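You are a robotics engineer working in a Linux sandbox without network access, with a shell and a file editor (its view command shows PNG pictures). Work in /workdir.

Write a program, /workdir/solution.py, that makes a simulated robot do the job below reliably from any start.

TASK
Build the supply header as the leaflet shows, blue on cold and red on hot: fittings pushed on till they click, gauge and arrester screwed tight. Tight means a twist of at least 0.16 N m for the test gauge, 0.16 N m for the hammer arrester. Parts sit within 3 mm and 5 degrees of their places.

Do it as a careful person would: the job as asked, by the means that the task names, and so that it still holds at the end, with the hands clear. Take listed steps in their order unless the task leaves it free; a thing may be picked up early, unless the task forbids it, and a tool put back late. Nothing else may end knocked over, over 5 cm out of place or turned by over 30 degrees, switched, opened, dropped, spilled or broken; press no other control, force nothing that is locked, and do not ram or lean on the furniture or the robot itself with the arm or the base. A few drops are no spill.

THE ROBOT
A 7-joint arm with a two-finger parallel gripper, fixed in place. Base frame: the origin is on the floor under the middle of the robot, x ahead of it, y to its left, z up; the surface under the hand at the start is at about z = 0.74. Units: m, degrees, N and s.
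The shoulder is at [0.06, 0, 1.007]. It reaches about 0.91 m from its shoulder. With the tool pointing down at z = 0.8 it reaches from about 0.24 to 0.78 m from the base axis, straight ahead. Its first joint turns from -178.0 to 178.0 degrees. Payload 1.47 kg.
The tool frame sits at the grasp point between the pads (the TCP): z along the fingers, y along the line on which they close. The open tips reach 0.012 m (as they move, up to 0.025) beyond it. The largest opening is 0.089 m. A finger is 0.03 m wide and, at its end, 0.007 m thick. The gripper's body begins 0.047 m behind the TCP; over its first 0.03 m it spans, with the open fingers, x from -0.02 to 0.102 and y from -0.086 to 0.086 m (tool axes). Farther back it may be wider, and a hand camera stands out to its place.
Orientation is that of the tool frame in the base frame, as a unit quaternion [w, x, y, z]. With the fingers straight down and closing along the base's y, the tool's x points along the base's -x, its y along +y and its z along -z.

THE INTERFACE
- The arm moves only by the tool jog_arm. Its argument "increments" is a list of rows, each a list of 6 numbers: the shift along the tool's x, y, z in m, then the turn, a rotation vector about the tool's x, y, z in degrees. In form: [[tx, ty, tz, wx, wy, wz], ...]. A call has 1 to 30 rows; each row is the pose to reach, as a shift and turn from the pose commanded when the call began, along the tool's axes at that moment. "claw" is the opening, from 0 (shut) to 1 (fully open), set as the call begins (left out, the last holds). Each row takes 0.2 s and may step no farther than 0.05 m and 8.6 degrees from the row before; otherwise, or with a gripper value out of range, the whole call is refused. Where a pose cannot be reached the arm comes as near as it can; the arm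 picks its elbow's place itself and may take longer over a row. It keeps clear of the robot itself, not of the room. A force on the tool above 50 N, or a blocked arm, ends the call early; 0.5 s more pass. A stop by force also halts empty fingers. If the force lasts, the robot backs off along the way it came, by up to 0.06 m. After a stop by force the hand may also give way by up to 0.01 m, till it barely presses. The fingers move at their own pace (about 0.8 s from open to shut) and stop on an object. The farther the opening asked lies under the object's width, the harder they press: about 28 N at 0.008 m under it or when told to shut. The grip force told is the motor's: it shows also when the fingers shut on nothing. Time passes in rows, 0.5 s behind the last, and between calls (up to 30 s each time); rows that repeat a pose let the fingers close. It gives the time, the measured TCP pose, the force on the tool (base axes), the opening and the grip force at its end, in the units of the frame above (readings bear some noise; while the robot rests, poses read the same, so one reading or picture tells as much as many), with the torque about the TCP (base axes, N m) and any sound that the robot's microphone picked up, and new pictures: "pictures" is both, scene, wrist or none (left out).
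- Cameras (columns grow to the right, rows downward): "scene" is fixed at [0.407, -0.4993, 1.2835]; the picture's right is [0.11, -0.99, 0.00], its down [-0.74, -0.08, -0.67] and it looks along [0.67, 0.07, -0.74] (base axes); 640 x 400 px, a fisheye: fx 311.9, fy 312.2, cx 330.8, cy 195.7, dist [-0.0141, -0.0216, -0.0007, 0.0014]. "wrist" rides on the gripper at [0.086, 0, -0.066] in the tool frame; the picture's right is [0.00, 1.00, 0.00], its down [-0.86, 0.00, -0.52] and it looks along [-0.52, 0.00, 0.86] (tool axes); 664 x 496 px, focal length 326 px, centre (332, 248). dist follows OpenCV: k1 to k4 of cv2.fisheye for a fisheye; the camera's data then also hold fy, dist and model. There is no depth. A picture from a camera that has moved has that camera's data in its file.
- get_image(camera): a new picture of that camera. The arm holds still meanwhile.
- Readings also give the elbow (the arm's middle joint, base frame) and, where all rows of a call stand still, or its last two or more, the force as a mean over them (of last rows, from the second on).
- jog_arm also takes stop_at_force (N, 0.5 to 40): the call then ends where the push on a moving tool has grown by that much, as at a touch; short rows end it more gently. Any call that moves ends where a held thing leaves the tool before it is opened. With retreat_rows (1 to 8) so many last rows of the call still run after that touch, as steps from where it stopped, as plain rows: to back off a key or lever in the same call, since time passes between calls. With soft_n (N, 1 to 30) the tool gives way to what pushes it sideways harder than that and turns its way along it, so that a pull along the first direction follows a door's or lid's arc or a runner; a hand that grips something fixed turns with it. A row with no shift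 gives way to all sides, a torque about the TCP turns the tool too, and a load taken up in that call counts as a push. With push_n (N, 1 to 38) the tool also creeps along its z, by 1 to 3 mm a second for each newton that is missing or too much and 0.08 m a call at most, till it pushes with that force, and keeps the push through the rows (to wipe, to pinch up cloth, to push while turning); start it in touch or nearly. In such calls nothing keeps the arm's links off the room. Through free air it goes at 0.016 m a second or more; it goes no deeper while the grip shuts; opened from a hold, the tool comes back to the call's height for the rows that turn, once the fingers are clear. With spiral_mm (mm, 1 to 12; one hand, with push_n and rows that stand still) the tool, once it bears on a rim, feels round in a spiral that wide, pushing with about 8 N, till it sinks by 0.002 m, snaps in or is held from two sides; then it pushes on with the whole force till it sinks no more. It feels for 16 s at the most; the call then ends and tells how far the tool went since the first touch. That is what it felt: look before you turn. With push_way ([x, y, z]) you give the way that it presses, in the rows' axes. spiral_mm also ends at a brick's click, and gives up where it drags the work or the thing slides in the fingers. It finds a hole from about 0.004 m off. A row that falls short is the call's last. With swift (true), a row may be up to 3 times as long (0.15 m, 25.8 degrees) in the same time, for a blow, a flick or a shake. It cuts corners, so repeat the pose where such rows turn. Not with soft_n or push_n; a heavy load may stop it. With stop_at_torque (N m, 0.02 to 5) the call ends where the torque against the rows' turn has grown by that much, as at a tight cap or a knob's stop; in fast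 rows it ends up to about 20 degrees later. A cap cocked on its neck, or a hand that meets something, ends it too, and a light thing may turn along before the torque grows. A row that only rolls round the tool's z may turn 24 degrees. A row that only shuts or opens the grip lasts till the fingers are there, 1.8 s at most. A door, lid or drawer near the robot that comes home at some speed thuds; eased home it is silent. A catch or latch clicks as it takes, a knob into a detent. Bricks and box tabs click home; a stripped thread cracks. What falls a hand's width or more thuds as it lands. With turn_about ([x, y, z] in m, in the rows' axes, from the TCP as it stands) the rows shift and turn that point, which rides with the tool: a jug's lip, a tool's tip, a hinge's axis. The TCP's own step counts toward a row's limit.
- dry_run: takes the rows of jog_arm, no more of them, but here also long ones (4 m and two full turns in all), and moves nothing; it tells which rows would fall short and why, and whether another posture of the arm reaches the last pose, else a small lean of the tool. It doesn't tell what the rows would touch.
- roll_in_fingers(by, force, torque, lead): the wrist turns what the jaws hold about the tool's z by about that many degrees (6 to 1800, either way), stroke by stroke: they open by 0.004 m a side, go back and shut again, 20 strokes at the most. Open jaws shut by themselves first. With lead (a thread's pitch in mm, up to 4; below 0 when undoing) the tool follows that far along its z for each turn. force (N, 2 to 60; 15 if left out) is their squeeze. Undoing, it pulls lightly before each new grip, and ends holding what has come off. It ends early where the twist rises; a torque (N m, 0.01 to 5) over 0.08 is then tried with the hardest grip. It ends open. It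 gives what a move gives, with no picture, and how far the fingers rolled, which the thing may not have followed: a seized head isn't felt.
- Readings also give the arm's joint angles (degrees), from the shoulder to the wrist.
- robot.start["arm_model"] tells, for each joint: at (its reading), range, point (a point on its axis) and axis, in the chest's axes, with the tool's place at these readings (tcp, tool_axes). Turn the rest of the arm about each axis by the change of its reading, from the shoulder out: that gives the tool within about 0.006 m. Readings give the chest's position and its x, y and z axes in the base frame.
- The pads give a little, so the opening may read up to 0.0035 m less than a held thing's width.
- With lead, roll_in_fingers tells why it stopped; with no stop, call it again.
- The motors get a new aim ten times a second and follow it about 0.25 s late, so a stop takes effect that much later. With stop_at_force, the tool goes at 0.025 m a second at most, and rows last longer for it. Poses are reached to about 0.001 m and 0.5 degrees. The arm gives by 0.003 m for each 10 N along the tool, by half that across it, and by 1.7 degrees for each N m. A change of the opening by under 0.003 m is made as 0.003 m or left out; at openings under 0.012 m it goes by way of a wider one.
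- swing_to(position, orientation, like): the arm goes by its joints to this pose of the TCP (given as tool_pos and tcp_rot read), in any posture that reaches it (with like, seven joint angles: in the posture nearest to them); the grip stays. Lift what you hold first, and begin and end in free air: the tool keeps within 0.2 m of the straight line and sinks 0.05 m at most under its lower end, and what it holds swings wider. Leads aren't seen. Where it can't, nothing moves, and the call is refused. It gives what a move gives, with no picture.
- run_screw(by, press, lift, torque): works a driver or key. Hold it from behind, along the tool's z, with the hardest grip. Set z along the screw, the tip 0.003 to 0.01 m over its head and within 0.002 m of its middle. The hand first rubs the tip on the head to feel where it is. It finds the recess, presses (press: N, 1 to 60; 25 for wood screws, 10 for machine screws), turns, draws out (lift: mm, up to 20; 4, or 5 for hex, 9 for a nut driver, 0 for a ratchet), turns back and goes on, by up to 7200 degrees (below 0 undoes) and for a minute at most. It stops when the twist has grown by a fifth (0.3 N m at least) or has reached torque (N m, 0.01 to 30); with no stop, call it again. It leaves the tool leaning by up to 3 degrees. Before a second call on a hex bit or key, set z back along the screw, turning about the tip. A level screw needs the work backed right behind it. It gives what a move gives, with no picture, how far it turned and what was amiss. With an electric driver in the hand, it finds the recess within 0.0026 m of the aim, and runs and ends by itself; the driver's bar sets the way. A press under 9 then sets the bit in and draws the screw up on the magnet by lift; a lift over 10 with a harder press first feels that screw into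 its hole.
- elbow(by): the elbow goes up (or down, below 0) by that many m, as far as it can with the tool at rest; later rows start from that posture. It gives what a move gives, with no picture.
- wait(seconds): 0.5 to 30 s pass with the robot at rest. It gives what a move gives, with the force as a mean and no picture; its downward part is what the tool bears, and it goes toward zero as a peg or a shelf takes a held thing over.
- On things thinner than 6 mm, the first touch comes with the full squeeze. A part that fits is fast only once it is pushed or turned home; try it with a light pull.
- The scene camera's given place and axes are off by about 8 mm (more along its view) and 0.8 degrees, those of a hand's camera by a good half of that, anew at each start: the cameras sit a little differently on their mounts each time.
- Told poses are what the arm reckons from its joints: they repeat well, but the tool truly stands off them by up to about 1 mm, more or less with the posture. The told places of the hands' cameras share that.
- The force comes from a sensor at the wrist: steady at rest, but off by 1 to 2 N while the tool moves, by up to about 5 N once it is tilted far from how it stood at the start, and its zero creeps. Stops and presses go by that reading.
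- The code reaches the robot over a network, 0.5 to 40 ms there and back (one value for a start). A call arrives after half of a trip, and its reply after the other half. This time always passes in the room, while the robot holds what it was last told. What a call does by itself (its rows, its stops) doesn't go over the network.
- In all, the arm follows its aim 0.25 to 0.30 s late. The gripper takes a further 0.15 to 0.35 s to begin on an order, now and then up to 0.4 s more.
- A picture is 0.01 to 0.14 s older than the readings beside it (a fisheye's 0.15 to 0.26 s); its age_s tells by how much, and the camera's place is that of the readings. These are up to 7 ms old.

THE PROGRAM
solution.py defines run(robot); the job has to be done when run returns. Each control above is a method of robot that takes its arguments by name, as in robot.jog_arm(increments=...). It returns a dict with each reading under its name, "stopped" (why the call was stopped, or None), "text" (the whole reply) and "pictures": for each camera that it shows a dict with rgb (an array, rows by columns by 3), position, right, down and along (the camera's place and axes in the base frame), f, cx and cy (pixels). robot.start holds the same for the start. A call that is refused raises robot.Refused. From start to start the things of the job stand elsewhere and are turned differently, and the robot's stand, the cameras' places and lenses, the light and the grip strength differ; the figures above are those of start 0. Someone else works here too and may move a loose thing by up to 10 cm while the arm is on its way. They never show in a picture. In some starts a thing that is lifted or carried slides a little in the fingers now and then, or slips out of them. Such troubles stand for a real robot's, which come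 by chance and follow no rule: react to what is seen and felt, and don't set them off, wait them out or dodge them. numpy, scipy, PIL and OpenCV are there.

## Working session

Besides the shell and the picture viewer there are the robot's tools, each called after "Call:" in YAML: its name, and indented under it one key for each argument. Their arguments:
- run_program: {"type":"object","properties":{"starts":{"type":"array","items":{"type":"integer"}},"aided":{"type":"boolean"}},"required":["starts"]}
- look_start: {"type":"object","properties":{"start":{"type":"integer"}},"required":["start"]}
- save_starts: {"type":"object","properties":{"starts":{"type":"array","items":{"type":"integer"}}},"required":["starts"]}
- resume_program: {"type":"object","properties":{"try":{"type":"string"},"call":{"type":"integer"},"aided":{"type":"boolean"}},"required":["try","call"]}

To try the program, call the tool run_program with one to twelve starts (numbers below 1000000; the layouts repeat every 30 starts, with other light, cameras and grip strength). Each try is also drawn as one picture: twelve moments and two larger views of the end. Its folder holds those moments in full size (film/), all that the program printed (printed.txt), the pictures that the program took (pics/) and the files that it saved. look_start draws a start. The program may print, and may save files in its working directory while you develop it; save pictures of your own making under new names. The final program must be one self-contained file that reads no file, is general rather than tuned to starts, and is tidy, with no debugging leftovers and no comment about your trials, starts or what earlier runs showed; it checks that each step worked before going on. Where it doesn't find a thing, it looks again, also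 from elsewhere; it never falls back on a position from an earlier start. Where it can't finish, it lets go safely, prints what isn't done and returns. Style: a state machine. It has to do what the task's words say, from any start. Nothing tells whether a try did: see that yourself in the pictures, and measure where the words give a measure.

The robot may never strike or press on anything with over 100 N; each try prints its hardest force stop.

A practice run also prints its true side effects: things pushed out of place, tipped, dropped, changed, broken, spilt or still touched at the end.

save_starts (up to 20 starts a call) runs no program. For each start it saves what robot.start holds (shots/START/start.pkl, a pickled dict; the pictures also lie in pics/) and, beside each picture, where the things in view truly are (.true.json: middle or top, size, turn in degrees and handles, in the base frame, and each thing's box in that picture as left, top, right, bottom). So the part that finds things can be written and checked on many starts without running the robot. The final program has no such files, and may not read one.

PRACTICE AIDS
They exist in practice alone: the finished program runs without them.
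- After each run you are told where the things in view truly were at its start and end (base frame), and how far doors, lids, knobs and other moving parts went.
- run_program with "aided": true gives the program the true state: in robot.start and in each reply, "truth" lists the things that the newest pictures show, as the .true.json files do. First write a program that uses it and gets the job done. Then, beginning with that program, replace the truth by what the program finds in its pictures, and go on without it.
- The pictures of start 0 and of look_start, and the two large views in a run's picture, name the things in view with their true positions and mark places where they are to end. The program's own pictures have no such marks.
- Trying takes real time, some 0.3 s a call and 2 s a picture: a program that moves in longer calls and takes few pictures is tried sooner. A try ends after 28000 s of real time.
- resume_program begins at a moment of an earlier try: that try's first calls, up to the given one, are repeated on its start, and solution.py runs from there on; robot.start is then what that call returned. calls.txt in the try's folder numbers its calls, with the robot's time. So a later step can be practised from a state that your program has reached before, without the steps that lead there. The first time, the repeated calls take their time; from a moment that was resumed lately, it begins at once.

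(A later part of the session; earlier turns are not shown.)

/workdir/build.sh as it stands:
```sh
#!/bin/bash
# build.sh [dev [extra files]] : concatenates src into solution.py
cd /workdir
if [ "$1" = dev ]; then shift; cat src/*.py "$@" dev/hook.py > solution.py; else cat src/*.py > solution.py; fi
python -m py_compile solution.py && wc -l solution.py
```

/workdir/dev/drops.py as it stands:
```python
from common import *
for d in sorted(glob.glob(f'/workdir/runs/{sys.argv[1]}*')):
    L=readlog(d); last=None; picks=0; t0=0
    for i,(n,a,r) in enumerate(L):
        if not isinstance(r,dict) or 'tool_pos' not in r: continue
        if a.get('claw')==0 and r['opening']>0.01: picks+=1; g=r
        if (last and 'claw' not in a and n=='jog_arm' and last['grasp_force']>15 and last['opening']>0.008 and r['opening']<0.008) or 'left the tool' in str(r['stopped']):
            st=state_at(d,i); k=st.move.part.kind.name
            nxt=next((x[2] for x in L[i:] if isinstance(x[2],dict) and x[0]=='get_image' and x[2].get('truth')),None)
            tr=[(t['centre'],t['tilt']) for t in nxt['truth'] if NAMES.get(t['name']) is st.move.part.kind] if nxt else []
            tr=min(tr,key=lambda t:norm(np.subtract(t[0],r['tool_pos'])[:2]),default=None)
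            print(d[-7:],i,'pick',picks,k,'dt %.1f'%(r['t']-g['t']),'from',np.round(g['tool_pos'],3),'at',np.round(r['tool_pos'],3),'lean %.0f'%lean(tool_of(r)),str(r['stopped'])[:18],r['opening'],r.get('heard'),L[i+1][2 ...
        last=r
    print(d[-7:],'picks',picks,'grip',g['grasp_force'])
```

```bash
cd /workdir; sleep 200; grep -E '^(##|>>|inspect|Trace|  File|[A-Za-z]*Error)' tmp/mock3_5.txt | cut -c1-160 | tail -n +12 | head -50; ./build.sh dev
```

```text
## 8: the red valve is on 
## 9: the blue tail is on 
## 10: the blue tail is on 
## 11: the red tail is on 
## 12: the red tail is on 
## 13: the end cap is on 
## 14: the end cap is on 
## 15: the end cap is on 
## 16: the end cap is on 
## the header is built 
1854 solution.py
```

Call:
run_program:
  starts: [30,32,34,35,37,40,41,42,49,54,56,58]
  aided: true

```text
start 30: the program ran to its end; ended at 1472 s after 784 calls; force stops 0; side effects: none; picture: runs/020_start30/film.png
truly, at the start (base frame, m): blue shut-off valve middle [0.736, -0.012, 0.751], turned 30.0 degrees; blue pipe tail middle [0.7, 0.24, 0.785], turned -90.0 degrees; brass end cap middle [0.42, 0.005, 0.754], turned -61.0 degrees; blue shut-off valve middle [0.677, 0.35, 0.751], turned -73.0 degrees; blue pipe tail middle [0.7, 0.19, 0.785], turned -90.0 degrees; brass end cap middle [0.499, 0.188, 0.754], turned -77.0 degrees; brass end cap middle [0.538, 0.355, 0.754], turned 24.0 degrees; test gauge middle [0.722, -0.093, 0.764], turned -108.0 degrees; red shut-off valve middle [0.744, -0.211, 0.751], turned -104.0 degrees; red pipe tail middle [0.7, -0.46, 0.785], turned -90.0 degrees; brass end cap middle [0.413, -0.105, 0.754], turned -75.0 degrees; red shut-off valve middle [0.594, -0.412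, 0.751], turned 21.0 degrees; red pipe tail middle [0.7, -0.41, 0.785], turned -90.0 degrees; brass end cap middle [0.648, -0.524, 0.754], turned 95.0 degrees; brass end cap middle [0.747, -0.294, 0.754], turned 60.0 degrees; hammer arrester middle [0.411, -0.504, 0.754], turned 40.0 degrees
truly, at the end (base frame, m): blue shut-off valve middle [0.643, 0.005, 0.833], turned -90.0 degrees; blue pipe tail middle [0.65, 0.005, 0.884], turned -110.0 degrees; brass end cap middle [0.42, 0.005, 0.754], turned -61.0 degrees; blue shut-off valve middle [0.643, -0.07, 0.833], turned -89.0 degrees; blue pipe tail middle [0.857, 0.084, 0.748], turned -46.0 degrees; brass end cap middle [0.499, 0.188, 0.754], turned -77.0 degrees; brass end cap middle [0.538, 0.355, 0.754], turned 24.0 degrees; test gauge middle [0.65, -0.23, 0.826], turned -111.0 degrees; red shut-off valve middle [0.563, -0.225, 0.833], turned -89.0 degrees; red pipe tail middle [0.7, -0.46, 0.785], turned -90.0 degrees; brass end cap middle [0.57, -0.075, 0.816], turned -112.0 degrees; red shut-off valve middle [0.563, -0.15, 0.833], turned -90.0 degrees; red pipe tail middle [0.7, -0.41, 0.785], turned -90.0 degrees; brass end cap middle [0.648, -0.524, 0.754], turned 95.0 degrees; brass end cap middle [0.65, -0.145, 0.816], turned 96.0 degrees; hammer arrester middle [0.57, 0.01, 0.853], turned -82.0 degrees
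not mounted: blue tail, red tail, red tail, end cap, end cap, end cap, end cap

start 32: the program ran to its end; ended at 1870 s after 1066 calls; force stops 0; side effects: none; picture: runs/020_start32/film.png
truly, at the start (base frame, m): blue shut-off valve middle [0.772, 0.162, 0.751], turned -114.0 degrees; blue pipe tail middle [0.7, 0.34, 0.785], turned -90.0 degrees; brass end cap middle [0.753, 0.076, 0.754], turned -155.0 degrees; blue shut-off valve middle [0.776, 0.405, 0.751], turned -115.0 degrees; blue pipe tail middle [0.7, 0.29, 0.785], turned -90.0 degrees; brass end cap middle [0.531, 0.377, 0.754], turned 1.0 degrees; brass end cap middle [0.647, 0.199, 0.754], turned 108.0 degrees; test gauge middle [0.536, 0.457, 0.764], turned 12.0 degrees; red shut-off valve middle [0.622, -0.327, 0.751], turned 144.0 degrees; red pipe tail middle [0.7, -0.36, 0.785], turned -90.0 degrees; brass end cap middle [0.404, 0.015, 0.754], turned -147.0 degrees; red shut-off valve middle [0.542, -0.225, 0.751], turned 113.0 degrees; red pipe tail middle [0.7, -0.31, 0.785], turned -90.0 degrees; brass end cap middle [0.619, -0.245, 0.754], turned 137.0 degrees; brass end cap middle [0.753, -0.089, 0.754], turned -176.0 degrees; hammer arrester middle [0.641, -0.436, 0.754], turned -161.0 degrees
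truly, at the end (base frame, m): blue shut-off valve middle [0.643, 0.105, 0.833], turned -90.0 degrees; blue pipe tail middle [0.65, 0.03, 0.884], turned -111.0 degrees; brass end cap middle [0.65, 0.03, 0.918], turned 151.0 degrees; blue shut-off valve middle [0.643, 0.03, 0.833], turned -90.0 degrees; blue pipe tail middle [0.65, 0.105, 0.884], turned -104.0 degrees; brass end cap middle [0.57, -0.05, 0.918], turned -40.0 degrees; brass end cap middle [0.65, 0.105, 0.918], turned 49.0 degrees; test gauge middle [0.65, -0.13, 0.826], turned -44.0 degrees; red shut-off valve middle [0.563, -0.05, 0.833], turned -90.0 degrees; red pipe tail middle [0.57, -0.05, 0.884], turned -58.0 degrees; brass end cap middle [0.57, 0.025, 0.816], turned -98.0 degrees; red shut-off valve middle [0.563, -0.125, 0.833], turned -90.0 degrees; red pipe tail middle [0.57, -0.125, 0.884], turned -79.0 degrees; brass end cap middle [0.57, -0.125, 0.918], turned 142.0 degrees; brass end cap middle [0.65, -0.045, 0.816], turned -105.0 degrees; hammer arrester middle [0.57, 0.11, 0.853], turned 7.0 degrees
the header is built

start 34: the program ran to its end; ended at 3618 s after 2225 calls; force stops 0; side effects: none; picture: runs/020_start34/film.png
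truly, at the start (base frame, m): blue shut-off valve middle [0.567, 0.385, 0.751], turned -116.0 degrees; blue pipe tail middle [0.75, 0.54, 0.785], turned -90.0 degrees; brass end cap middle [0.814, 0.304, 0.754], turned 173.0 degrees; blue shut-off valve middle [0.46, 0.467, 0.751], turned -153.0 degrees; blue pipe tail middle [0.75, 0.49, 0.785], turned -90.0 degrees; brass end cap middle [0.559, 0.219, 0.754], turned -179.0 degrees; brass end cap middle [0.611, 0.493, 0.754], turned -39.0 degrees; test gauge middle [0.676, 0.476, 0.764], turned -108.0 degrees; red shut-off valve middle [0.764, 0.011, 0.751], turned 116.0 degrees; red pipe tail middle [0.75, -0.16, 0.785], turned -90.0 degrees; brass end cap middle [0.681, -0.243, 0.754], turned 124.0 degrees; red shut-off valve middle [0.529, 0.02, 0.751], turned 101.0 degrees; red pipe tail middle [0.75, -0.11, 0.785], turned -90.0 degrees; brass end cap middle [0.611, -0.016, 0.754], turned -60.0 degrees; brass end cap middle [0.619, -0.112, 0.754], turned 101.0 degrees; hammer arrester middle [0.839, 0.235, 0.754], turned 106.0 degrees
truly, at the end (base frame, m): blue shut-off valve middle [0.567, 0.385, 0.751], turned -116.0 degrees; blue pipe tail middle [0.75, 0.54, 0.785], turned -90.0 degrees; brass end cap middle [0.443, 0.292, 0.754], turned 102.0 degrees; blue shut-off valve middle [0.46, 0.467, 0.751], turned -153.0 degrees; blue pipe tail middle [0.75, 0.49, 0.785], turned -90.0 degrees; brass end cap middle [0.559, 0.219, 0.754], turned -179.0 degrees; brass end cap middle [0.599, 0.492, 0.754], turned -41.0 degrees; test gauge middle [0.563, 0.588, 0.761], turned 41.0 degrees; red shut-off valve middle [0.523, -0.204, 0.751], turned 65.0 degrees; red pipe tail middle [0.75, -0.16, 0.785], turned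 -90.0 degrees; brass end cap middle [0.681, -0.243, 0.754], turned 124.0 degrees; red shut-off valve middle [0.529, 0.019, 0.751], turned 102.0 degrees; red pipe tail middle [0.75, -0.11, 0.785], turned -90.0 degrees; brass end cap middle [0.611, -0.016, 0.754], turned -60.0 degrees; brass end cap middle [0.619, -0.112, 0.754], turned 101.0 degrees; hammer arrester middle [0.62, 0.31, 0.853], turned 104.0 degrees
not mounted: test gauge, end cap, end cap, blue valve, blue valve, red valve, red valve, blue tail, blue tail, red tail, red tail, end cap, end cap, end cap, end cap

start 35: the program ran to its end; ended at 1656 s after 936 calls; force stops 0; side effects: none; picture: runs/020_start35/film.png
truly, at the start (base frame, m): blue shut-off valve middle [0.53, 0.426, 0.751], turned 88.0 degrees; blue pipe tail middle [0.7, 0.49, 0.785], turned -90.0 degrees; brass end cap middle [0.848, 0.353, 0.754], turned 32.0 degrees; blue shut-off valve middle [0.559, 0.353, 0.751], turned -74.0 degrees; blue pipe tail middle [0.7, 0.44, 0.785], turned -90.0 degrees; brass end cap middle [0.469, 0.187, 0.754], turned -180.0 degrees; brass end cap middle [0.58, 0.538, 0.754], turned 93.0 degrees; test gauge middle [0.471, 0.552, 0.764], turned 96.0 degrees; red shut-off valve middle [0.721, 0.17, 0.751], turned 163.0 degrees; red pipe tail middle [0.7, -0.21, 0.785], turned -90.0 degrees; brass end cap middle [0.541, -0.051, 0.754], turned 9.0 degrees; red shut-off valve middle [0.862, -0.183, 0.751], turned 102.0 degrees; red pipe tail middle [0.7, -0.16, 0.785], turned -90.0 degrees; brass end cap middle [0.703, -0.333, 0.754], turned 152.0 degrees; brass end cap middle [0.543, -0.127, 0.754], turned 135.0 degrees; hammer arrester middle [0.44, 0.096, 0.754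], turned 84.0 degrees
truly, at the end (base frame, m): blue shut-off valve middle [0.643, 0.18, 0.833], turned -91.0 degrees; blue pipe tail middle [0.65, 0.18, 0.884], turned -110.0 degrees; brass end cap middle [0.65, 0.255, 0.918], turned -37.0 degrees; blue shut-off valve middle [0.643, 0.255, 0.833], turned -89.0 degrees; blue pipe tail middle [0.65, 0.255, 0.884], turned -94.0 degrees; brass end cap middle [0.57, 0.175, 0.816], turned 148.0 degrees; brass end cap middle [0.57, 0.1, 0.918], turned 60.0 degrees; test gauge middle [0.65, 0.02, 0.826], turned 155.0 degrees; red shut-off valve middle [0.563, 0.025, 0.833], turned -89.0 degrees; red pipe tail middle [0.57, 0.1, 0.884], turned -49.0 degrees; brass end cap middle [0.65, 0.105, 0.816], turned 108.0 degrees; red shut-off valve middle [0.563, 0.1, 0.833], turned -90.0 degrees; red pipe tail middle [0.57, 0.025, 0.884], turned -43.0 degrees; brass end cap middle [0.57, 0.025, 0.918], turned 179.0 degrees; brass end cap middle [0.65, 0.18, 0.918], turned 164.0 degrees; hammer arrester middle [0.57, 0.26, 0.853], turned -140.0 degrees
the header is built

start 37: the program ran to its end; ended at 2570 s after 1633 calls; force stops 0; side effects: none; picture: runs/020_start37/film.png
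truly, at the start (base frame, m): blue shut-off valve middle [0.719, 0.028, 0.752], turned 175.0 degrees; blue pipe tail middle [0.7, 0.34, 0.785], turned -90.0 degrees; brass end cap middle [0.461, -0.009, 0.754], turned -129.0 degrees; blue shut-off valve middle [0.831, 0.356, 0.751], turned 143.0 degrees; blue pipe tail middle [0.7, 0.29, 0.785], turned -90.0 degrees; brass end cap middle [0.617, 0.231, 0.754], turned -44.0 degrees; brass end cap middle [0.561, 0.304, 0.754], turned 15.0 degrees; test gauge middle [0.509, 0.067, 0.764], turned 42.0 degrees; red shut-off valve middle [0.502, -0.301, 0.751], turned -21.0 degrees; red pipe tail middle [0.7, -0.36, 0.785], turned -90.0 degrees; brass end cap middle [0.744, -0.064, 0.754], turned -169.0 degrees; red shut-off valve middle [0.607, -0.399, 0.751], turned 77.0 degrees; red pipe tail middle [0.7, -0.31, 0.785], turned -90.0 degrees; brass end cap middle [0.812, -0.209, 0.754], turned 34.0 degrees; brass end cap middle [0.617, -0.249, 0.754], turned 43.0 degrees; hammer arrester middle [0.563, -0.278, 0.754], turned -2.0 degrees
truly, at the end (base frame, m): blue shut-off valve middle [0.643, 0.105, 0.833], turned -89.0 degrees; blue pipe tail middle [0.431, 0.329, 0.748], turned 130.0 degrees; brass end cap middle [0.65, -0.045, 0.816], turned 180.0 degrees; blue shut-off valve middle [0.643, 0.03, 0.833], turned -89.0 degrees; blue pipe tail middle [0.65, 0.105, 0.884], turned -105.0 degrees; brass end cap middle [0.57, 0.025, 0.816], turned 9.0 degrees; brass end cap middle [0.561, 0.304, 0.754], turned 15.0 degrees; test gauge middle [0.65, -0.13, 0.826], turned 46.0 degrees; red shut-off valve middle [0.563, -0.125, 0.833], turned -90.0 degrees; red pipe tail middle [0.7, -0.36, 0.785], turned -90.0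 degrees; brass end cap middle [0.797, -0.087, 0.752], turned 5.0 degrees; red shut-off valve middle [0.563, -0.05, 0.833], turned -91.0 degrees; red pipe tail middle [0.7, -0.31, 0.785], turned -90.0 degrees; brass end cap middle [0.812, -0.209, 0.754], turned 34.0 degrees; brass end cap middle [0.617, -0.249, 0.754], turned 43.0 degrees; hammer arrester middle [0.57, 0.11, 0.853], turned -143.0 degrees
not mounted: blue tail, red tail, red tail, end cap, end cap, end cap, end cap

start 40: the program ran to its end; ended at 1388 s after 705 calls; force stops 0; side effects: none; picture: runs/020_start40/film.png
truly, at the start (base frame, m): blue shut-off valve middle [0.693, 0.29, 0.751], turned 92.0 degrees; blue pipe tail middle [0.7, 0.44, 0.785], turned -90.0 degrees; brass end cap middle [0.465, 0.232, 0.754], turned 69.0 degrees; blue shut-off valve middle [0.567, 0.313, 0.751], turned -11.0 degrees; blue pipe tail middle [0.7, 0.39, 0.785], turned -90.0 degrees; brass end cap middle [0.741, 0.214, 0.754], turned -56.0 degrees; brass end cap middle [0.773, 0.343, 0.754], turned -66.0 degrees; test gauge middle [0.741, 0.142, 0.764], turned -20.0 degrees; red shut-off valve middle [0.457, 0.117, 0.751], turned -138.0 degrees; red pipe tail middle [0.7, -0.26, 0.785], turned -90.0 degrees; brass end cap middle [0.48, -0.167, 0.754], turned -151.0 degrees; red shut-off valve middle [0.521, -0.091, 0.771], turned 133.0 degrees; red pipe tail middle [0.7, -0.21, 0.785], turned -90.0 degrees; brass end cap middle [0.882, -0.209, 0.754], turned -129.0 degrees; brass end cap middle [0.56, -0.195, 0.754], turned -73.0 degrees; hammer arrester middle [0.735, -0.091, 0.754], turned 123.0 degrees
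truly, at the end (base frame, m): blue shut-off valve middle [0.643, 0.205, 0.833], turned -90.0 degrees; blue pipe tail middle [0.708, 0.228, 0.748], turned -179.0 degrees; brass end cap middle [0.57, 0.125, 0.816], turned 80.0 degrees; blue shut-off valve middle [0.643, 0.13, 0.833], turned -90.0 degrees; blue pipe tail middle [0.65, 0.205, 0.884], turned -110.0 degrees; brass end cap middle [0.65, 0.055, 0.816], turned -67.0 degrees; brass end cap middle [0.773, 0.343, 0.754], turned -66.0 degrees; test gauge middle [0.65, -0.03, 0.826], turned -30.0 degrees; red shut-off valve middle [0.563, 0.05, 0.833], turned -88.0 degrees; red pipe tail middle [0.7, -0.26, 0.785], turned -90.0 degrees; brass end cap middle [0.48, -0.167, 0.754], turned -151.0 degrees; red shut-off valve middle [0.563, -0.025, 0.833], turned -91.0 degrees; red pipe tail middle [0.7, -0.21, 0.785], turned -90.0 degrees; brass end cap middle [0.882, -0.209, 0.754], turned -129.0 degrees; brass end cap middle [0.56, -0.195, 0.754], turned -73.0 degrees; hammer arrester middle [0.57, 0.21, 0.853], turned -57.0 degrees
not mounted: blue tail, red tail, red tail, end cap, end cap, end cap, end cap

start 41: the program ran to its end; ended at 1457 s after 785 calls; force stops 0; side effects: none; picture: runs/020_start41/film.png
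truly, at the start (base frame, m): blue shut-off valve middle [0.708, 0.027, 0.751], turned -157.0 degrees; blue pipe tail middle [0.806, -0.184, 0.785], turned -135.0 degrees; brass end cap middle [0.399, -0.262, 0.754], turned 136.0 degrees; blue shut-off valve middle [0.578, -0.035, 0.751], turned 163.0 degrees; blue pipe tail middle [0.771, -0.219, 0.785], turned -135.0 degrees; brass end cap middle [0.852, -0.322, 0.754], turned 108.0 degrees; brass end cap middle [0.862, -0.158, 0.754], turned 112.0 degrees; test gauge middle [0.492, -0.209, 0.764], turned -162.0 degrees; red shut-off valve middle [0.21, -0.54, 0.751], turned 104.0 degrees; red pipe tail middle [0.311, -0.679, 0.785], turned -135.0 degrees; brass end cap middle [0.251, -0.748, 0.754], turned -89.0 degrees; red shut-off valve middle [0.522, -0.482, 0.771], turned -61.0 degrees; red pipe tail middle [0.346, -0.643, 0.785], turned -135.0 degrees; brass end cap middle [0.335, -0.479, 0.754], turned -146.0 degrees; brass end cap middle [0.319, -0.542, 0.754], turned -6.0 degrees; hammer arrester middle [0.331, -0.294, 0.754], turned -178.0 degrees
truly, at the end (base frame, m): blue shut-off valve middle [0.546, -0.363, 0.833], turned -134.0 degrees; blue pipe tail middle [0.552, -0.368, 0.884], turned -147.0 degrees; brass end cap middle [0.491, -0.315, 0.816], turned 130.0 degrees; blue shut-off valve middle [0.6, -0.31, 0.833], turned -135.0 degrees; blue pipe tail middle [0.605, -0.315, 0.884], turned -147.0 degrees; brass end cap middle [0.438, -0.368, 0.918], turned 67.0 degrees; brass end cap middle [0.605, -0.315, 0.918], turned 82.0 degrees; test gauge middle [0.438, -0.481, 0.826], turned 51.0 degrees; red shut-off valve middle [0.433, -0.363, 0.833], turned -135.0 degrees; red pipe tail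 middle [0.438, -0.368, 0.884], turned -108.0 degrees; brass end cap middle [0.385, -0.421, 0.918], turned -53.0 degrees; red shut-off valve middle [0.38, -0.416, 0.833], turned -135.0 degrees; red pipe tail middle [0.385, -0.421, 0.884], turned -115.0 degrees; brass end cap middle [0.499, -0.421, 0.816], turned -67.0 degrees; brass end cap middle [0.552, -0.368, 0.918], turned 37.0 degrees; hammer arrester middle [0.552, -0.255, 0.853], turned -158.0 degrees
the header is built

start 42: the program ran to its end; ended at 1889 s after 1041 calls; force stops 0; side effects: none; picture: runs/020_start42/film.png
truly, at the start (base frame, m): blue shut-off valve middle [0.435, 0.183, 0.751], turned 121.0 degrees; blue pipe tail middle [0.7, 0.54, 0.785], turned -90.0 degrees; brass end cap middle [0.567, 0.681, 0.754], turned -152.0 degrees; blue shut-off valve middle [0.376, 0.397, 0.751], turned 128.0 degrees; blue pipe tail middle [0.7, 0.49, 0.785], turned -90.0 degrees; brass end cap middle [0.625, 0.506, 0.754], turned 2.0 degrees; brass end cap middle [0.766, 0.373, 0.754], turned 174.0 degrees; test gauge middle [0.457, 0.528, 0.764], turned -6.0 degrees; red shut-off valve middle [0.522, -0.197, 0.751], turned 146.0 degrees; red pipe tail middle [0.7, -0.16, 0.785], turned -90.0 degrees; brass end cap middle [0.711, 0.283, 0.754], turned 68.0 degrees; red shut-off valve middle [0.82, -0.078, 0.751], turned -54.0 degrees; red pipe tail middle [0.7, -0.11, 0.785], turned -90.0 degrees; brass end cap middle [0.586, -0.011, 0.754], turned 65.0 degrees; brass end cap middle [0.767, 0.035, 0.754], turned -77.0 degrees; hammer arrester middle [0.432, -0.051, 0.754], turned -130.0 degrees
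truly, at the end (base frame, m): blue shut-off valve middle [0.643, 0.305, 0.833], turned -90.0 degrees; blue pipe tail middle [0.65, 0.23, 0.884], turned -109.0 degrees; brass end cap middle [0.57, 0.15, 0.918], turned -82.0 degrees; blue shut-off valve middle [0.643, 0.23, 0.833], turned -89.0 degrees; blue pipe tail middle [0.65, 0.305, 0.884], turned -101.0 degrees; brass end cap middle [0.57, 0.075, 0.918], turned -17.0 degrees; brass end cap middle [0.65, 0.305, 0.918], turned -171.0 degrees; test gauge middle [0.65, 0.07, 0.826], turned -50.0 degrees; red shut-off valve middle [0.563, 0.075, 0.833], turned -90.0 degrees; red pipe tail middle [0.57, 0.15, 0.884], turned -66.0 degrees; brass end cap middle [0.57, 0.225, 0.816], turned 122.0 degrees; red shut-off valve middle [0.563, 0.15, 0.833], turned -90.0 degrees; red pipe tail middle [0.57, 0.075, 0.884], turned -25.0 degrees; brass end cap middle [0.65, 0.23, 0.918], turned -177.0 degrees; brass end cap middle [0.65, 0.155, 0.816], turned -70.0 degrees; hammer arrester middle [0.57, 0.31, 0.853], turned 118.0 degrees
the header is built

start 49: the program ran to its end; ended at 1598 s after 881 calls; force stops 0; side effects: none; picture: runs/020_start49/film.png
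truly, at the start (base frame, m): blue shut-off valve middle [0.5, 0.246, 0.751], turned -12.0 degrees; blue pipe tail middle [0.7, 0.54, 0.785], turned -90.0 degrees; brass end cap middle [0.486, 0.576, 0.754], turned 130.0 degrees; blue shut-off valve middle [0.765, 0.312, 0.751], turned 154.0 degrees; blue pipe tail middle [0.7, 0.49, 0.785], turned -90.0 degrees; brass end cap middle [0.525, 0.395, 0.754], turned 86.0 degrees; brass end cap middle [0.508, 0.341, 0.754], turned -170.0 degrees; test gauge middle [0.723, 0.23, 0.764], turned 79.0 degrees; red shut-off valve middle [0.552, -0.033, 0.751], turned -175.0 degrees; red pipe tail middle [0.7, -0.16, 0.785], turned -90.0 degrees; brass end cap middle [0.502, 0.13, 0.754], turned -36.0 degrees; red shut-off valve middle [0.543, -0.155, 0.751], turned 13.0 degrees; red pipe tail middle [0.7, -0.11, 0.785], turned -90.0 degrees; brass end cap middle [0.606, -0.222, 0.754], turned -156.0 degrees; brass end cap middle [0.439, 0.137, 0.754], turned 31.0 degrees; hammer arrester middle [0.868, -0.107, 0.754], turned 136.0 degrees
truly, at the end (base frame, m): blue shut-off valve middle [0.643, 0.23, 0.833], turned -90.0 degrees; blue pipe tail middle [0.65, 0.23, 0.884], turned -122.0 degrees; brass end cap middle [0.57, 0.15, 0.918], turned 82.0 degrees; blue shut-off valve middle [0.643, 0.305, 0.833], turned -90.0 degrees; blue pipe tail middle [0.65, 0.305, 0.884], turned -91.0 degrees; brass end cap middle [0.65, 0.305, 0.918], turned 28.0 degrees; brass end cap middle [0.57, 0.225, 0.816], turned 2.0 degrees; test gauge middle [0.65, 0.07, 0.826], turned 86.0 degrees; red shut-off valve middle [0.563, 0.075, 0.833], turned -90.0 degrees; red pipe tail middle [0.57, 0.15, 0.884], turned -61.0 degrees; brass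 end cap middle [0.65, 0.155, 0.816], turned -17.0 degrees; red shut-off valve middle [0.563, 0.15, 0.833], turned -90.0 degrees; red pipe tail middle [0.57, 0.075, 0.884], turned -24.0 degrees; brass end cap middle [0.57, 0.075, 0.918], turned -118.0 degrees; brass end cap middle [0.65, 0.23, 0.918], turned 3.0 degrees; hammer arrester middle [0.57, 0.31, 0.853], turned -9.0 degrees
the header is built

start 54: the program ran to its end; ended at 1731 s after 904 calls; force stops 1, the hardest at 50 N; side effects: none; picture: runs/020_start54/film.png
truly, at the start (base frame, m): blue shut-off valve middle [0.724, 0.111, 0.751], turned -170.0 degrees; blue pipe tail middle [0.7, 0.49, 0.785], turned -90.0 degrees; brass end cap middle [0.784, 0.429, 0.754], turned 97.0 degrees; blue shut-off valve middle [0.516, 0.228, 0.771], turned 112.0 degrees; blue pipe tail middle [0.7, 0.44, 0.785], turned -90.0 degrees; brass end cap middle [0.538, 0.438, 0.754], turned -124.0 degrees; brass end cap middle [0.711, 0.256, 0.754], turned 84.0 degrees; test gauge middle [0.777, 0.328, 0.764], turned 4.0 degrees; red shut-off valve middle [0.802, -0.176, 0.751], turned -49.0 degrees; red pipe tail middle [0.7, -0.21, 0.785], turned -90.0 degrees; brass end cap middle [0.499, 0.081, 0.754], turned -7.0 degrees; red shut-off valve middle [0.647, -0.33, 0.751], turned -141.0 degrees; red pipe tail middle [0.7, -0.16, 0.785], turned -90.0 degrees; brass end cap middle [0.494, -0.165, 0.754], turned -24.0 degrees; brass end cap middle [0.56, -0.151, 0.754], turned -81.0 degrees; hammer arrester middle [0.459, -0.083, 0.754], turned -56.0 degrees
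truly, at the end (base frame, m): blue shut-off valve middle [0.331, 0.419, 0.759], turned 139.0 degrees; blue pipe tail middle [0.7, 0.49, 0.785], turned -90.0 degrees; brass end cap middle [0.784, 0.429, 0.754], turned 97.0 degrees; blue shut-off valve middle [0.643, 0.255, 0.833], turned -90.0 degrees; blue pipe tail middle [0.7, 0.44, 0.785], turned -90.0 degrees; brass end cap middle [0.538, 0.438, 0.754], turned -124.0 degrees; brass end cap middle [0.57, 0.175, 0.816], turned 129.0 degrees; test gauge middle [0.65, 0.02, 0.826], turned -43.0 degrees; red shut-off valve middle [0.802, -0.176, 0.751], turned -49.0 degrees; red pipe tail middle [0.7, -0.21, 0.785], turned -90.0 degrees; brass end cap middle [0.65, 0.105, 0.816], turned -173.0 degrees; red shut-off valve middle [0.647, -0.33, 0.751], turned -141.0 degrees; red pipe tail middle [0.7, -0.16, 0.785], turned -90.0 degrees; brass end cap middle [0.494, -0.165, 0.754], turned -24.0 degrees; brass end cap middle [0.56, -0.151, 0.754], turned -81.0 degrees; hammer arrester middle [0.57, 0.26, 0.853], turned -131.0 degrees
not mounted: blue valve, red valve, red valve, blue tail, blue tail, red tail, red tail, end cap, end cap, end cap, end cap

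start 56: the program ran to its end; ended at 1517 s after 838 calls; force stops 0; side effects: none; picture: runs/020_start56/film.png
truly, at the start (base frame, m): blue shut-off valve middle [0.85, 0.329, 0.751], turned -108.0 degrees; blue pipe tail middle [0.7, 0.34, 0.785], turned -90.0 degrees; brass end cap middle [0.773, 0.173, 0.754], turned 108.0 degrees; blue shut-off valve middle [0.472, 0.075, 0.751], turned -135.0 degrees; blue pipe tail middle [0.7, 0.29, 0.785], turned -90.0 degrees; brass end cap middle [0.487, 0.22, 0.754], turned 80.0 degrees; brass end cap middle [0.511, 0.438, 0.754], turned 142.0 degrees; test gauge middle [0.736, 0.088, 0.764], turned 43.0 degrees; red shut-off valve middle [0.598, -0.283, 0.751], turned 71.0 degrees; red pipe tail middle [0.7, -0.36, 0.785], turned -90.0 degrees; brass end cap middle [0.745, -0.154, 0.754], turned 14.0 degrees; red shut-off valve middle [0.504, -0.258, 0.751], turned -143.0 degrees; red pipe tail middle [0.7, -0.31, 0.785], turned -90.0 degrees; brass end cap middle [0.39, -0.252, 0.754], turned -15.0 degrees; brass end cap middle [0.539, -0.432, 0.754], turned 141.0 degrees; hammer arrester middle [0.471, -0.079, 0.754], turned 177.0 degrees
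truly, at the end (base frame, m): blue shut-off valve middle [0.643, 0.03, 0.833], turned -89.0 degrees; blue pipe tail middle [0.65, 0.03, 0.884], turned -122.0 degrees; brass end cap middle [0.65, 0.105, 0.918], turned 127.0 degrees; blue shut-off valve middle [0.643, 0.105, 0.833], turned -89.0 degrees; blue pipe tail middle [0.65, 0.105, 0.884], turned -112.0 degrees; brass end cap middle [0.57, 0.025, 0.816], turned 105.0 degrees; brass end cap middle [0.57, -0.05, 0.918], turned 104.0 degrees; test gauge middle [0.65, -0.13, 0.826], turned 56.0 degrees; red shut-off valve middle [0.563, -0.05, 0.833], turned -89.0 degrees; red pipe tail middle [0.57, -0.05, 0.884], turned -66.0 degrees; brass end cap middle [0.65, -0.045, 0.816], turned 21.0 degrees; red shut-off valve middle [0.563, -0.125, 0.833], turned -90.0 degrees; red pipe tail middle [0.57, -0.125, 0.884], turned -69.0 degrees; brass end cap middle [0.65, 0.03, 0.918], turned 22.0 degrees; brass end cap middle [0.57, -0.125, 0.918], turned 163.0 degrees; hammer arrester middle [0.57, 0.11, 0.853], turned -8.0 degrees
the header is built

start 58: the program ran to its end; ended at 1693 s after 956 calls; force stops 0; side effects: none; picture: runs/020_start58/film.png
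truly, at the start (base frame, m): blue shut-off valve middle [0.735, 0.26, 0.751], turned -78.0 degrees; blue pipe tail middle [0.7, 0.54, 0.785], turned -90.0 degrees; brass end cap middle [0.762, 0.464, 0.754], turned 32.0 degrees; blue shut-off valve middle [0.443, 0.47, 0.751], turned 15.0 degrees; blue pipe tail middle [0.7, 0.49, 0.785], turned -90.0 degrees; brass end cap middle [0.738, 0.348, 0.754], turned 81.0 degrees; brass end cap middle [0.44, 0.336, 0.754], turned 176.0 degrees; test gauge middle [0.593, 0.557, 0.764], turned -120.0 degrees; red shut-off valve middle [0.741, 0.059, 0.751], turned -89.0 degrees; red pipe tail middle [0.7, -0.16, 0.785], turned -90.0 degrees; brass end cap middle [0.389, -0.032, 0.754], turned 54.0 degrees; red shut-off valve middle [0.445, 0.02, 0.751], turned 170.0 degrees; red pipe tail middle [0.7, -0.11, 0.785], turned -90.0 degrees; brass end cap middle [0.496, 0.119, 0.754], turned 1.0 degrees; brass end cap middle [0.703, -0.259, 0.754], turned -5.0 degrees; hammer arrester middle [0.765, -0.04, 0.754], turned -10.0 degrees
truly, at the end (base frame, m): blue shut-off valve middle [0.643, 0.305, 0.833], turned -90.0 degrees; blue pipe tail middle [0.65, 0.23, 0.884], turned -114.0 degrees; brass end cap middle [0.65, 0.305, 0.918], turned 115.0 degrees; blue shut-off valve middle [0.643, 0.23, 0.833], turned -90.0 degrees; blue pipe tail middle [0.65, 0.305, 0.884], turned -99.0 degrees; brass end cap middle [0.65, 0.23, 0.918], turned 75.0 degrees; brass end cap middle [0.57, 0.225, 0.816], turned 172.0 degrees; test gauge middle [0.65, 0.07, 0.826], turned -165.0 degrees; red shut-off valve middle [0.563, 0.15, 0.833], turned -90.0 degrees; red pipe tail middle [0.57, 0.15, 0.884], turned -58.0 degrees; brass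 end cap middle [0.57, 0.075, 0.918], turned 82.0 degrees; red shut-off valve middle [0.563, 0.075, 0.833], turned -89.0 degrees; red pipe tail middle [0.57, 0.075, 0.884], turned -25.0 degrees; brass end cap middle [0.65, 0.155, 0.816], turned 16.0 degrees; brass end cap middle [0.57, 0.15, 0.918], turned 37.0 degrees; hammer arrester middle [0.57, 0.31, 0.853], turned -129.0 degrees
the header is built
```

```bash
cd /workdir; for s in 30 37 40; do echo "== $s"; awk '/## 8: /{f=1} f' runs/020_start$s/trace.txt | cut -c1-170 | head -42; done
```

```text
== 30
[650] ## 8: the red valve is on
[657] confirm 0.97 0.81
[657] see blue tail [-0.2, 1.5, 0.0, -0.0, 0.0, -0.0] mount 12.0mm
[662] grip 15.2mm 16.0mm 0.11 [-0.3, -0.1, 0.9]
[664] ## the part has left the fingers
[698] free 0.81 [-1.0, -0.7, 1.1, -0.9, 0.8, -0.8] [0.9, 0.1, 0.7] 90.51
[698] inspect blue tail [0.9, 0.1, 0.7] 90.55 4 ('blue tail', array([0.8576, 0.0832, 0.7478]), 90)
[698] around []
[704] confirm 1.00 0.78
[704] see blue tail [-1.3, 1.1, 0.0, 0.0, 0.0, -0.0] mount 12.0mm
[709] grip 15.6mm 16.0mm 0.47 [-0.4, 0.3, 0.7]
[715] fits 0.69 [-0.6, 0.3, 0.0, -0.6, 0.0]
[719] touch 17.4mm [-0.6, 0.2, 0.9]
[720] ease 17.3mm [-1.8, 0.5, 7.1]
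[721] spiral 1.2mm stopped in row 3: it sank and bears again, or is h [-0.0007, 0.0005, -0.0162] [-0.4, 0.1, 1.3]
[729] top 0.3mm 0.0mm [-0.2, 0.0, 1.7]
[730] push [-1.9, 0.2, 17.4] 0
[731] push [-6.7, 0.5, 26.8] 1
[732] ## 9: the blue tail is on
[732] ## no blue tail is within reach
[748] around []
[748] ## no blue tail is within reach
[766] around []
[766] ## no blue tail is within reach
[782] around []
[784] ## not mounted: blue tail, red tail, red tail, end cap, end cap, end cap, end cap
== 37
[1018] ## 8: the red valve is on
[1025] confirm 0.96 0.55
[1025] see blue tail [-0.5, -0.4, -0.1, -0.0, 0.0, 0.0] mount 12.0mm
[1030] grip 15.7mm 16.0mm 14.92 [0.8, -0.2, 0.1]
[1036] fits 0.51 [-0.3, 0.0, -0.8, -0.1, 0.0]
[1040] touch 1.2mm [0.5, -0.2, 0.6]
[1048] top 2.8mm 0.0mm [0.8, 0.2, 0.5]
[1049] push [-0.4, -0.4, 18.3] 0
[1050] push [-1.8, -0.1, 28.6] 1
[1051] ## 9: the blue tail is on
[1056] confirm 0.96 0.75
[1056] see blue tail [-1.6, 0.2, -0.4, -0.0, -0.0, 0.0] mount 12.0mm
[1061] grip 15.7mm 16.0mm 15.22 [0.5, -0.4, -0.1]
[1064] ## the part has left the fingers
[1099] free 0.88 [-0.8, 0.3, 0.4, -0.1, -0.1, 0.1] [0.7, 0.1, 0.7] 89.88
[1099] inspect blue tail [0.7, 0.1, 0.7] 88.86 4 ('blue tail', array([0.7231, 0.0863, 0.7478]), 90)
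[1099] around ['end cap']
[1116] around ['end cap']
[1131] around ['end cap']
[1151] around ['end cap']
[1157] confirm 0.81 0.96
[1157] see blue tail [-0.5, 0.2, 0.0, -0.0, -0.0, -0.2] shift 12.0mm
[1162] grip 15.4mm 16.0mm 0.41 [0.4, -0.2, -0.1]
[1168] fits 0.66 [-0.2, 0.1, -0.5, 0.8, -0.0]
[1172] down [-0.7, 0.3, 0.3] [0.1, -0.2, 0.8]
[1180] confirm 0.83 0.96
[1180] see blue tail [0.6, -0.0, 0.0, 0.0, -0.0, -0.1] shift 12.0mm
[1185] grip 15.4mm 16.0mm 0.36 [0.9, -0.1, 0.0]
[1190] fits 0.65 [-0.3, -0.5, -0.1, 0.7, -0.0]
[1194] down [-0.0, -0.4, 1.0] [0.2, -0.1, 0.7]
[1202] confirm 0.84 0.96
[1202] see blue tail [-0.3, 0.7, 0.0, 0.0, -0.0, -0.1] shift 12.0mm
[1207] grip 15.4mm 16.0mm 0.47 [0.7, -0.2, 0.2]
[1212] fits 0.62 [0.3, -0.3, -0.0, 1.0, -0.0]
[1216] down [0.6, -0.3, -0.2] [0.3, -0.1, 0.6]
[1224] confirm 0.84 0.95
[1224] see blue tail [0.2, 0.2, 0.0, 0.0, 0.0, 0.2] shift 12.0mm
[1229] grip 15.4mm 16.0mm 0.11 [0.7, -0.5, 0.2]
[1234] fits 0.65 [0.3, -0.2, -0.6, 0.6, -0.0]
[1238] down [-0.3, 0.4, 0.5] [0.6, 0.2, 0.8]
[1246] confirm 0.86 0.96
[1246] see blue tail [0.1, 5.8, 0.0, 0.0, 0.0, 0.4] shift 12.0mm
== 40
[569] ## 8: the red valve is on
[576] confirm 1.00 0.64
[576] see blue tail [-0.4, 0.8, -0.1, -0.0, 0.0, 0.0] mount 12.0mm
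[581] grip 15.7mm 16.0mm 15.59 [0.5, 0.3, 0.0]
[587] fits 0.72 [-0.2, 0.2, 0.3, -1.0, 0.0]
[591] touch 1.6mm [1.2, 0.5, 0.3]
[599] top 1.2mm 0.0mm [0.6, 0.3, 0.5]
[600] push [-0.9, -0.2, 17.7] 0
[601] push [-1.8, -1.1, 26.1] 1
[602] ## 9: the blue tail is on
[607] confirm 0.99 0.63
[607] see blue tail [-0.0, 0.6, -0.0, -0.0, 0.0, 0.0] mount 12.0mm
[612] grip 15.7mm 16.0mm 14.98 [0.3, 0.1, 0.1]
[614] ## the part has left the fingers
[648] free 0.97 [-0.3, -0.1, -0.3, -3.1, -0.0, -0.7] [0.7, 0.2, 0.7] 90.42
[648] inspect blue tail [0.7, 0.2, 0.7] 89.55 4 ('blue tail', array([0.7076, 0.2279, 0.7478]), 90)
[648] around []
[648] ## no blue tail is within reach
[666] around []
[666] ## no blue tail is within reach
[684] around []
[684] ## no blue tail is within reach
[702] around []
[705] ## not mounted: blue tail, red tail, red tail, end cap, end cap, end cap, end cap
```

```bash
cd /workdir; for s in 30 32 35 37 40 41 42 49 56 58; do echo "== $s"; grep -E '##|inspect' runs/020_start$s/trace.txt | grep -vE '## [0-9]+:|found 16' | cut -c1-130 | head -14; done;  echo == 54; awk '/## 5: /{f=1} f' runs/020_start54/trace.txt | cut -c1-150 | head -50; cd dev; python drops.py 020 | cut -c1-200
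```

```text
== 30
[45] ## the jaws didn't close squarely on the hammer arrester
[80] inspect hammer arrester [0.3, -0.5, 0.8] 86.51 4 ('hammer arrester', array([ 0.3401, -0.5166,  0.7546]), 90)
[86] ## the hammer arrester is not as it was
[432] ## stopped in row 1: the held thing left the tool; the commanded pose is now the measured one
[466] inspect red valve [0.7, -0.2, 0.7] 90.61 4 ('red valve', array([ 0.7437, -0.2171,  0.7526]), 90)
[664] ## the part has left the fingers
[698] inspect blue tail [0.9, 0.1, 0.7] 90.55 4 ('blue tail', array([0.8576, 0.0832, 0.7478]), 90)
[732] ## no blue tail is within reach
[748] ## no blue tail is within reach
[766] ## no blue tail is within reach
[784] ## not mounted: blue tail, red tail, red tail, end cap, end cap, end cap, end cap
== 32
[441] ## the part has left the fingers
[477] inspect red valve [0.5, -0.1, 0.8] 88.89 4 ('red valve', array([ 0.4796, -0.1469,  0.7526]), 90)
[523] ## the red valve didn't go on
[533] ## something is in the way on the table
[542] ## something is in the way on the table
[552] ## something is in the way on the table
[561] ## something is in the way on the table
[696] ## stopped in row 4: the held thing left the tool; the commanded pose is now the measured one
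[731] inspect red valve [0.4, -0.3, 0.8] 88.47 4 ('red valve', array([ 0.4331, -0.3347,  0.7526]), 90)
[1066] ## the header is built
== 35
[70] ## the hammer arrester is not as it was
[151] ## the test gauge or a part near it has been moved
[184] inspect test gauge [0.4, 0.6, 0.8] 55.40 4 ('test gauge', array([0.4238, 0.6325, 0.7607]), 59)
[936] ## the header is built
== 37
[165] ## the part has left the fingers
[201] inspect end cap [0.8, -0.1, 0.8] 8.37 4 ('test gauge', array([ 0.8108, -0.0852,  0.7628]), 75)
[337] ## stopped in row 10: the held thing left the tool; the commanded pose is now the measured one
[371] inspect end cap [0.6, 0.2, 0.8] 83.98 4 ('blue valve', array([0.604 , 0.2253, 0.7526]), 90)
[385] inspect end cap [0.6, 0.2, 0.8] 47.85 4 None
[517] ## stopped in row 13: the force on the tool changed by as much as was asked; the commanded pose now lies on the row's line, 
[555] inspect end cap [0.8, 0.4, 0.8] 77.60 4 ('blue valve', array([0.8389, 0.3506, 0.7526]), 90)
[574] inspect end cap [0.8, 0.3, 0.8] 47.88 4 None
[824] ## stopped in row 6: the held thing left the tool; the commanded pose is now the measured one
[859] inspect end cap [0.5, -0.3, 0.8] 63.96 4 ('red valve', array([ 0.4677, -0.3163,  0.7526]), 90)
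[876] inspect end cap [0.5, -0.3, 0.8] 114.38 4 None
[893] inspect end cap [0.5, -0.3, 0.8] 34.47 4 None
[1064] ## the part has left the fingers
[1099] inspect blue tail [0.7, 0.1, 0.7] 88.86 4 ('blue tail', array([0.7231, 0.0863, 0.7478]), 90)
== 40
[255] ## stopped in row 2: the held thing left the tool; the commanded pose is now the measured one
[291] inspect blue valve [0.5, 0.3, 0.7] 88.49 4 ('blue valve', array([0.5026, 0.3326, 0.7526]), 90)
[614] ## the part has left the fingers
[648] inspect blue tail [0.7, 0.2, 0.7] 89.55 4 ('blue tail', array([0.7076, 0.2279, 0.7478]), 90)
[648] ## no blue tail is within reach
[666] ## no blue tail is within reach
[684] ## no blue tail is within reach
[705] ## not mounted: blue tail, red tail, red tail, end cap, end cap, end cap, end cap
== 41
[785] ## the header is built
== 42
[56] ## the part has left the fingers
[91] inspect end cap [0.4, 0.3, 0.8] 1.18 4 ('end cap', array([0.422 , 0.3052, 0.7541]), 0)
[402] ## stopped in row 5: the held thing left the tool; the commanded pose is now the measured one
[437] inspect blue valve [0.3, 0.4, 0.8] 87.23 4 ('blue valve', array([0.3182, 0.4021, 0.7526]), 90)
[454] inspect blue tail [0.7, 0.5, 0.8] 1.07 4 ('blue tail', array([0.7004, 0.5396, 0.7842]), 0)
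[468] ## stopped in row 12: the held thing left the tool; the commanded pose is now the measured one
[503] inspect blue valve [0.4, 0.3, 0.8] 89.16 4 ('blue valve', array([0.3925, 0.2932, 0.7526]), 90)
[1041] ## the header is built
== 49
[441] ## stopped in row 4: the held thing left the tool; the commanded pose is now the measured one
[476] inspect red valve [0.5, -0.3, 0.8] 88.09 4 ('red valve', array([ 0.4633, -0.279 ,  0.7526]), 90)
[881] ## the header is built
== 56
[300] ## the blue valve is not as it was
[487] ## the red valve is not as it was
[838] ## the header is built
== 58
[299] ## the blue valve or a part near it has been moved
[330] inspect end cap [0.4, -0.0, 0.8] 28.25 4 ('end cap', array([ 0.389 , -0.0326,  0.7541]), 0)
[337] ## the blue valve or a part near it has been moved
[369] inspect end cap [0.4, -0.0, 0.8] 80.08 4 ('end cap', array([ 0.3891, -0.0325,  0.7541]), 0)
[956] ## the header is built
== 54
[476] ## 5: the blue valve is on
[482] confirm 0.80 0.85
[482] see blue valve [0.7, -0.8, 0.0, 0.1, -0.0, -1.0] shift 12.0mm
[487] grip 61.9mm 62.0mm 3.32 [0.2, 0.1, -1.1]
[494] fits 0.87 [-0.4, 0.6, 1.1, -0.1, -0.3]
[498] down [0.8, -0.1, -0.3] [0.1, 0.2, -1.1]
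[506] confirm 0.86 0.90
[506] see blue valve [0.4, 0.0, -0.2, -0.2, -0.0, -0.3] shift 12.0mm
[511] grip 40.3mm 40.0mm 29.96 [0.8, 0.1, -1.2]
[518] fits 0.64 [0.5, 0.4, 0.7, 0.4, 0.1]
[522] down [0.2, -0.1, 0.5] [1.5, -0.2, -0.8]
[533] confirm 0.80 0.69
[533] see blue valve [-0.1, 0.2, 0.0, 0.0, -0.0, 0.7] mount 12.0mm
[537] grip 39.9mm 40.0mm 0.0mm [0.1, 0.3, -1.3]
[540] ## stopped in row 23: the held thing left the tool; the commanded pose is now the measured one
[575] free 0.78 [-0.6, -0.4, 0.7, -1.5, 0.8, 0.3] [0.4, 0.4, 0.8] 89.69
[575] inspect blue valve [0.4, 0.4, 0.8] 89.07 4 ('blue valve', array([0.4329, 0.3922, 0.7526]), 90)
[575] around []
[580] confirm 0.86 0.65
[580] see blue valve [0.6, -0.0, 0.0, -0.0, 0.0, 0.2] shift 12.0mm
[585] grip 25.2mm 26.0mm 3.79 [0.1, 0.1, -1.7]
[590] fits 0.90 [0.3, 1.0, 0.1, -0.9, -1.2]
[594] down [-0.3, -0.3, -0.1] [0.4, 0.2, -1.3]
[601] confirm 0.83 0.65
[601] see blue valve [0.5, 0.2, -0.0, 0.0, 0.0, 0.6] shift 12.0mm
[606] grip 25.2mm 26.0mm 3.81 [0.3, 0.4, -1.0]
[610] fits 0.85 [-0.1, 0.9, 0.1, -0.8, -1.1]
[614] down [-0.2, 0.1, 0.2] [0.0, 0.0, -0.9]
[621] confirm 0.81 0.64
[621] see blue valve [0.6, 0.3, -0.0, 0.0, 0.0, 0.2] shift 12.0mm
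[626] grip 25.2mm 26.0mm 3.88 [0.0, -0.1, -1.3]
[631] fits 0.78 [-0.7, 0.8, 0.4, -0.5, -0.5]
[635] down [-0.5, -0.6, 0.1] [0.0, -0.5, -0.7]
[642] confirm 0.81 0.64
[642] see blue valve [0.0, 0.3, -0.0, 0.0, 0.0, 0.1] shift 12.0mm
[647] grip 25.6mm 26.0mm 3.78 [-0.1, 0.0, -1.4]
[652] fits 0.74 [-0.5, 0.7, 0.3, -0.9, -1.7]
[656] down [0.1, 0.0, 3.2] [-0.3, -0.4, -0.9]
[663] confirm 0.80 0.66
[663] see blue valve [1.2, 1.0, -0.1, 0.0, -0.0, -0.3] shift 12.0mm
[668] grip 25.2mm 26.0mm 3.92 [-0.1, 0.3, -1.1]
[673] fits 0.86 [-0.4, 0.7, 0.1, -0.5, -1.4]
[677] down [-0.0, 0.7, 0.2] [0.4, -0.3, -0.7]
[684] confirm 0.80 0.66
[684] see blue valve [0.5, 0.3, -0.0, -0.0, 0.0, 0.2] shift 12.0mm
[689] grip 25.2mm 26.0mm 3.90 [-0.1, 0.4, -1.1]
[692] fits 0.88 [-0.7, 1.0, 0.5, -0.3, -1.1]
[696] down [-0.1, 0.2, 0.2] [0.0, -0.2, -0.5]
[703] confirm 0.82 0.67
[703] see blue valve [0.4, 0.3, -0.0, 0.0, -0.0, -0.3] shift 12.0mm
start30 432 pick 12 red valve dt 0.0 from [ 0.733 -0.21   0.779] at [ 0.733 -0.21   0.779] lean 0 stopped in row 1:  0.024 None None ([0.744, -0.223, 0.751], 90)
start30 664 pick 19 blue tail dt 3.5 from [0.7   0.19  0.804] at [0.663 0.03  0.968] lean 0 stopped in row 8:  0.0 thud None ([0.857, 0.084, 0.748], 90)
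start30 picks 20 grip 27.8
start32 441 pick 14 red valve dt 4.3 from [ 0.443 -0.304  0.781] at [ 0.555 -0.143  0.889] lean 0 stopped in row 7:  0.0 thud None ([0.487, -0.148, 0.751], 90)
start32 696 pick 21 red valve dt 4.2 from [ 0.443 -0.305  0.781] at [ 0.492 -0.22   0.934] lean 0 stopped in row 4:  0.0128 thud None ([0.563, -0.125, 0.833], 0)
start32 picks 31 grip 27.7
start34 52 pick 1 end cap dt 3.0 from [0.805 0.299 0.779] at [0.805 0.3   0.885] lean 30 stopped in row 3:  0.0 None None ([0.859, 0.284, 0.754], 180)
start34 286 pick 4 hammer arrester dt 17.0 from [0.436 0.283 0.774] at [0.426 0.281 0.816] lean 37 stopped in row 7:  0.0 None None ([0.521, 0.065, 0.754], 90)
start34 428 pick 6 hammer arrester dt 30.1 from [0.44  0.132 0.774] at [0.424 0.209 0.823] lean 37 stopped in row 8:  0.0 None None ([0.413, 0.182, 0.754], 90)
start34 601 pick 9 hammer arrester dt 10.3 from [0.386 0.354 0.771] at [0.424 0.181 0.801] lean 30 stopped in row 9:  0.0 None None ([0.456, 0.14, 0.754], 90)
start34 2098 pick 14 test gauge dt 3.0 from [0.674 0.473 0.787] at [0.623 0.435 0.942] lean 15 stopped in row 5:  0.0132 thud None ([0.563, 0.588, 0.761], 64)
start34 picks 14 grip 27.7
start35 picks 28 grip 27.5
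start37 165 pick 5 end cap dt 2.5 from [ 0.745 -0.066  0.773] at [ 0.745 -0.066  0.838] lean 0 stopped in row 2:  0.0 None None ([0.797, -0.087, 0.752], 90)
start37 337 pick 8 blue valve dt 5.5 from [0.726 0.028 0.773] at [0.552 0.268 0.887] lean 4 stopped in row 10: 0.0125 None None ([0.596, 0.223, 0.751], 90)
start37 824 pick 17 red valve dt 5.2 from [ 0.614 -0.402  0.774] at [ 0.46  -0.309  0.802] lean 0 stopped in row 6:  0.0294 None None ([0.469, -0.308, 0.751], 90)
start37 1064 pick 21 blue tail dt 5.1 from [0.7   0.34  0.803] at [0.681 0.102 1.005] lean 15 stopped in row 9:  0.0 thud None ([0.65, 0.105, 0.884], 0)
start37 picks 43 grip 27.4
start40 255 pick 8 blue valve dt 10.7 from [0.417 0.35  0.772] at [0.429 0.369 0.807] lean 60 stopped in row 2:  0.0294 None None ([0.502, 0.326, 0.751], 90)
start40 614 pick 18 blue tail dt 4.4 from [0.696 0.437 0.803] at [0.664 0.154 1.018] lean 15 stopped in row 11: 0.0 thud None ([0.65, 0.205, 0.884], 0)
start40 picks 18 grip 28.1
start41 picks 23 grip 28.1
start42 56 pick 1 end cap dt 5.7 from [0.714 0.283 0.777] at [0.433 0.312 0.884] lean 15 stopped in row 10: 0.0 thud None ([0.422, 0.305, 0.754], 0)
start42 402 pick 12 blue valve dt 4.0 from [0.377 0.393 0.782] at [0.418 0.371 0.875] lean 0 stopped in row 5:  0.0088 None None ([0.317, 0.409, 0.751], 90)
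start42 468 pick 13 blue valve dt 9.6 from [0.309 0.408 0.771] at [0.332 0.423 0.841] lean 57 stopped in row 12: 0.0296 None None ([0.399, 0.296, 0.751], 90)
start42 picks 30 grip 27.5
start49 441 pick 14 red valve dt 1.6 from [ 0.48  -0.288  0.772] at [ 0.48  -0.288  0.797] lean 29 stopped in row 4:  0.0211 None None ([0.466, -0.274, 0.751], 90)
start49 picks 27 grip 27.6
start54 275 pick 11 end cap dt 4.3 from [0.492 0.079 0.777] at [0.645 0.102 0.884] lean 15 stopped in row 5:  0.0 None None ([0.61, 0.09, 0.764], 90)
start54 540 pick 19 blue valve dt 7.9 from [0.418 0.36  0.781] at [0.525 0.225 0.962] lean 0 stopped in row 23: 0.0181 thud, thud None ([0.643, 0.255, 0.833], 0)
start54 730 pick 27 blue valve dt 1.6 from [0.406 0.355 0.774] at [0.406 0.355 0.8  ] lean 4 stopped in row 4:  0.0147 None None ([0.41, 0.478, 0.763], 90)
start54 picks 32 grip 28.0
start56 picks 25 grip 27.8
start58 picks 27 grip 28.1
```

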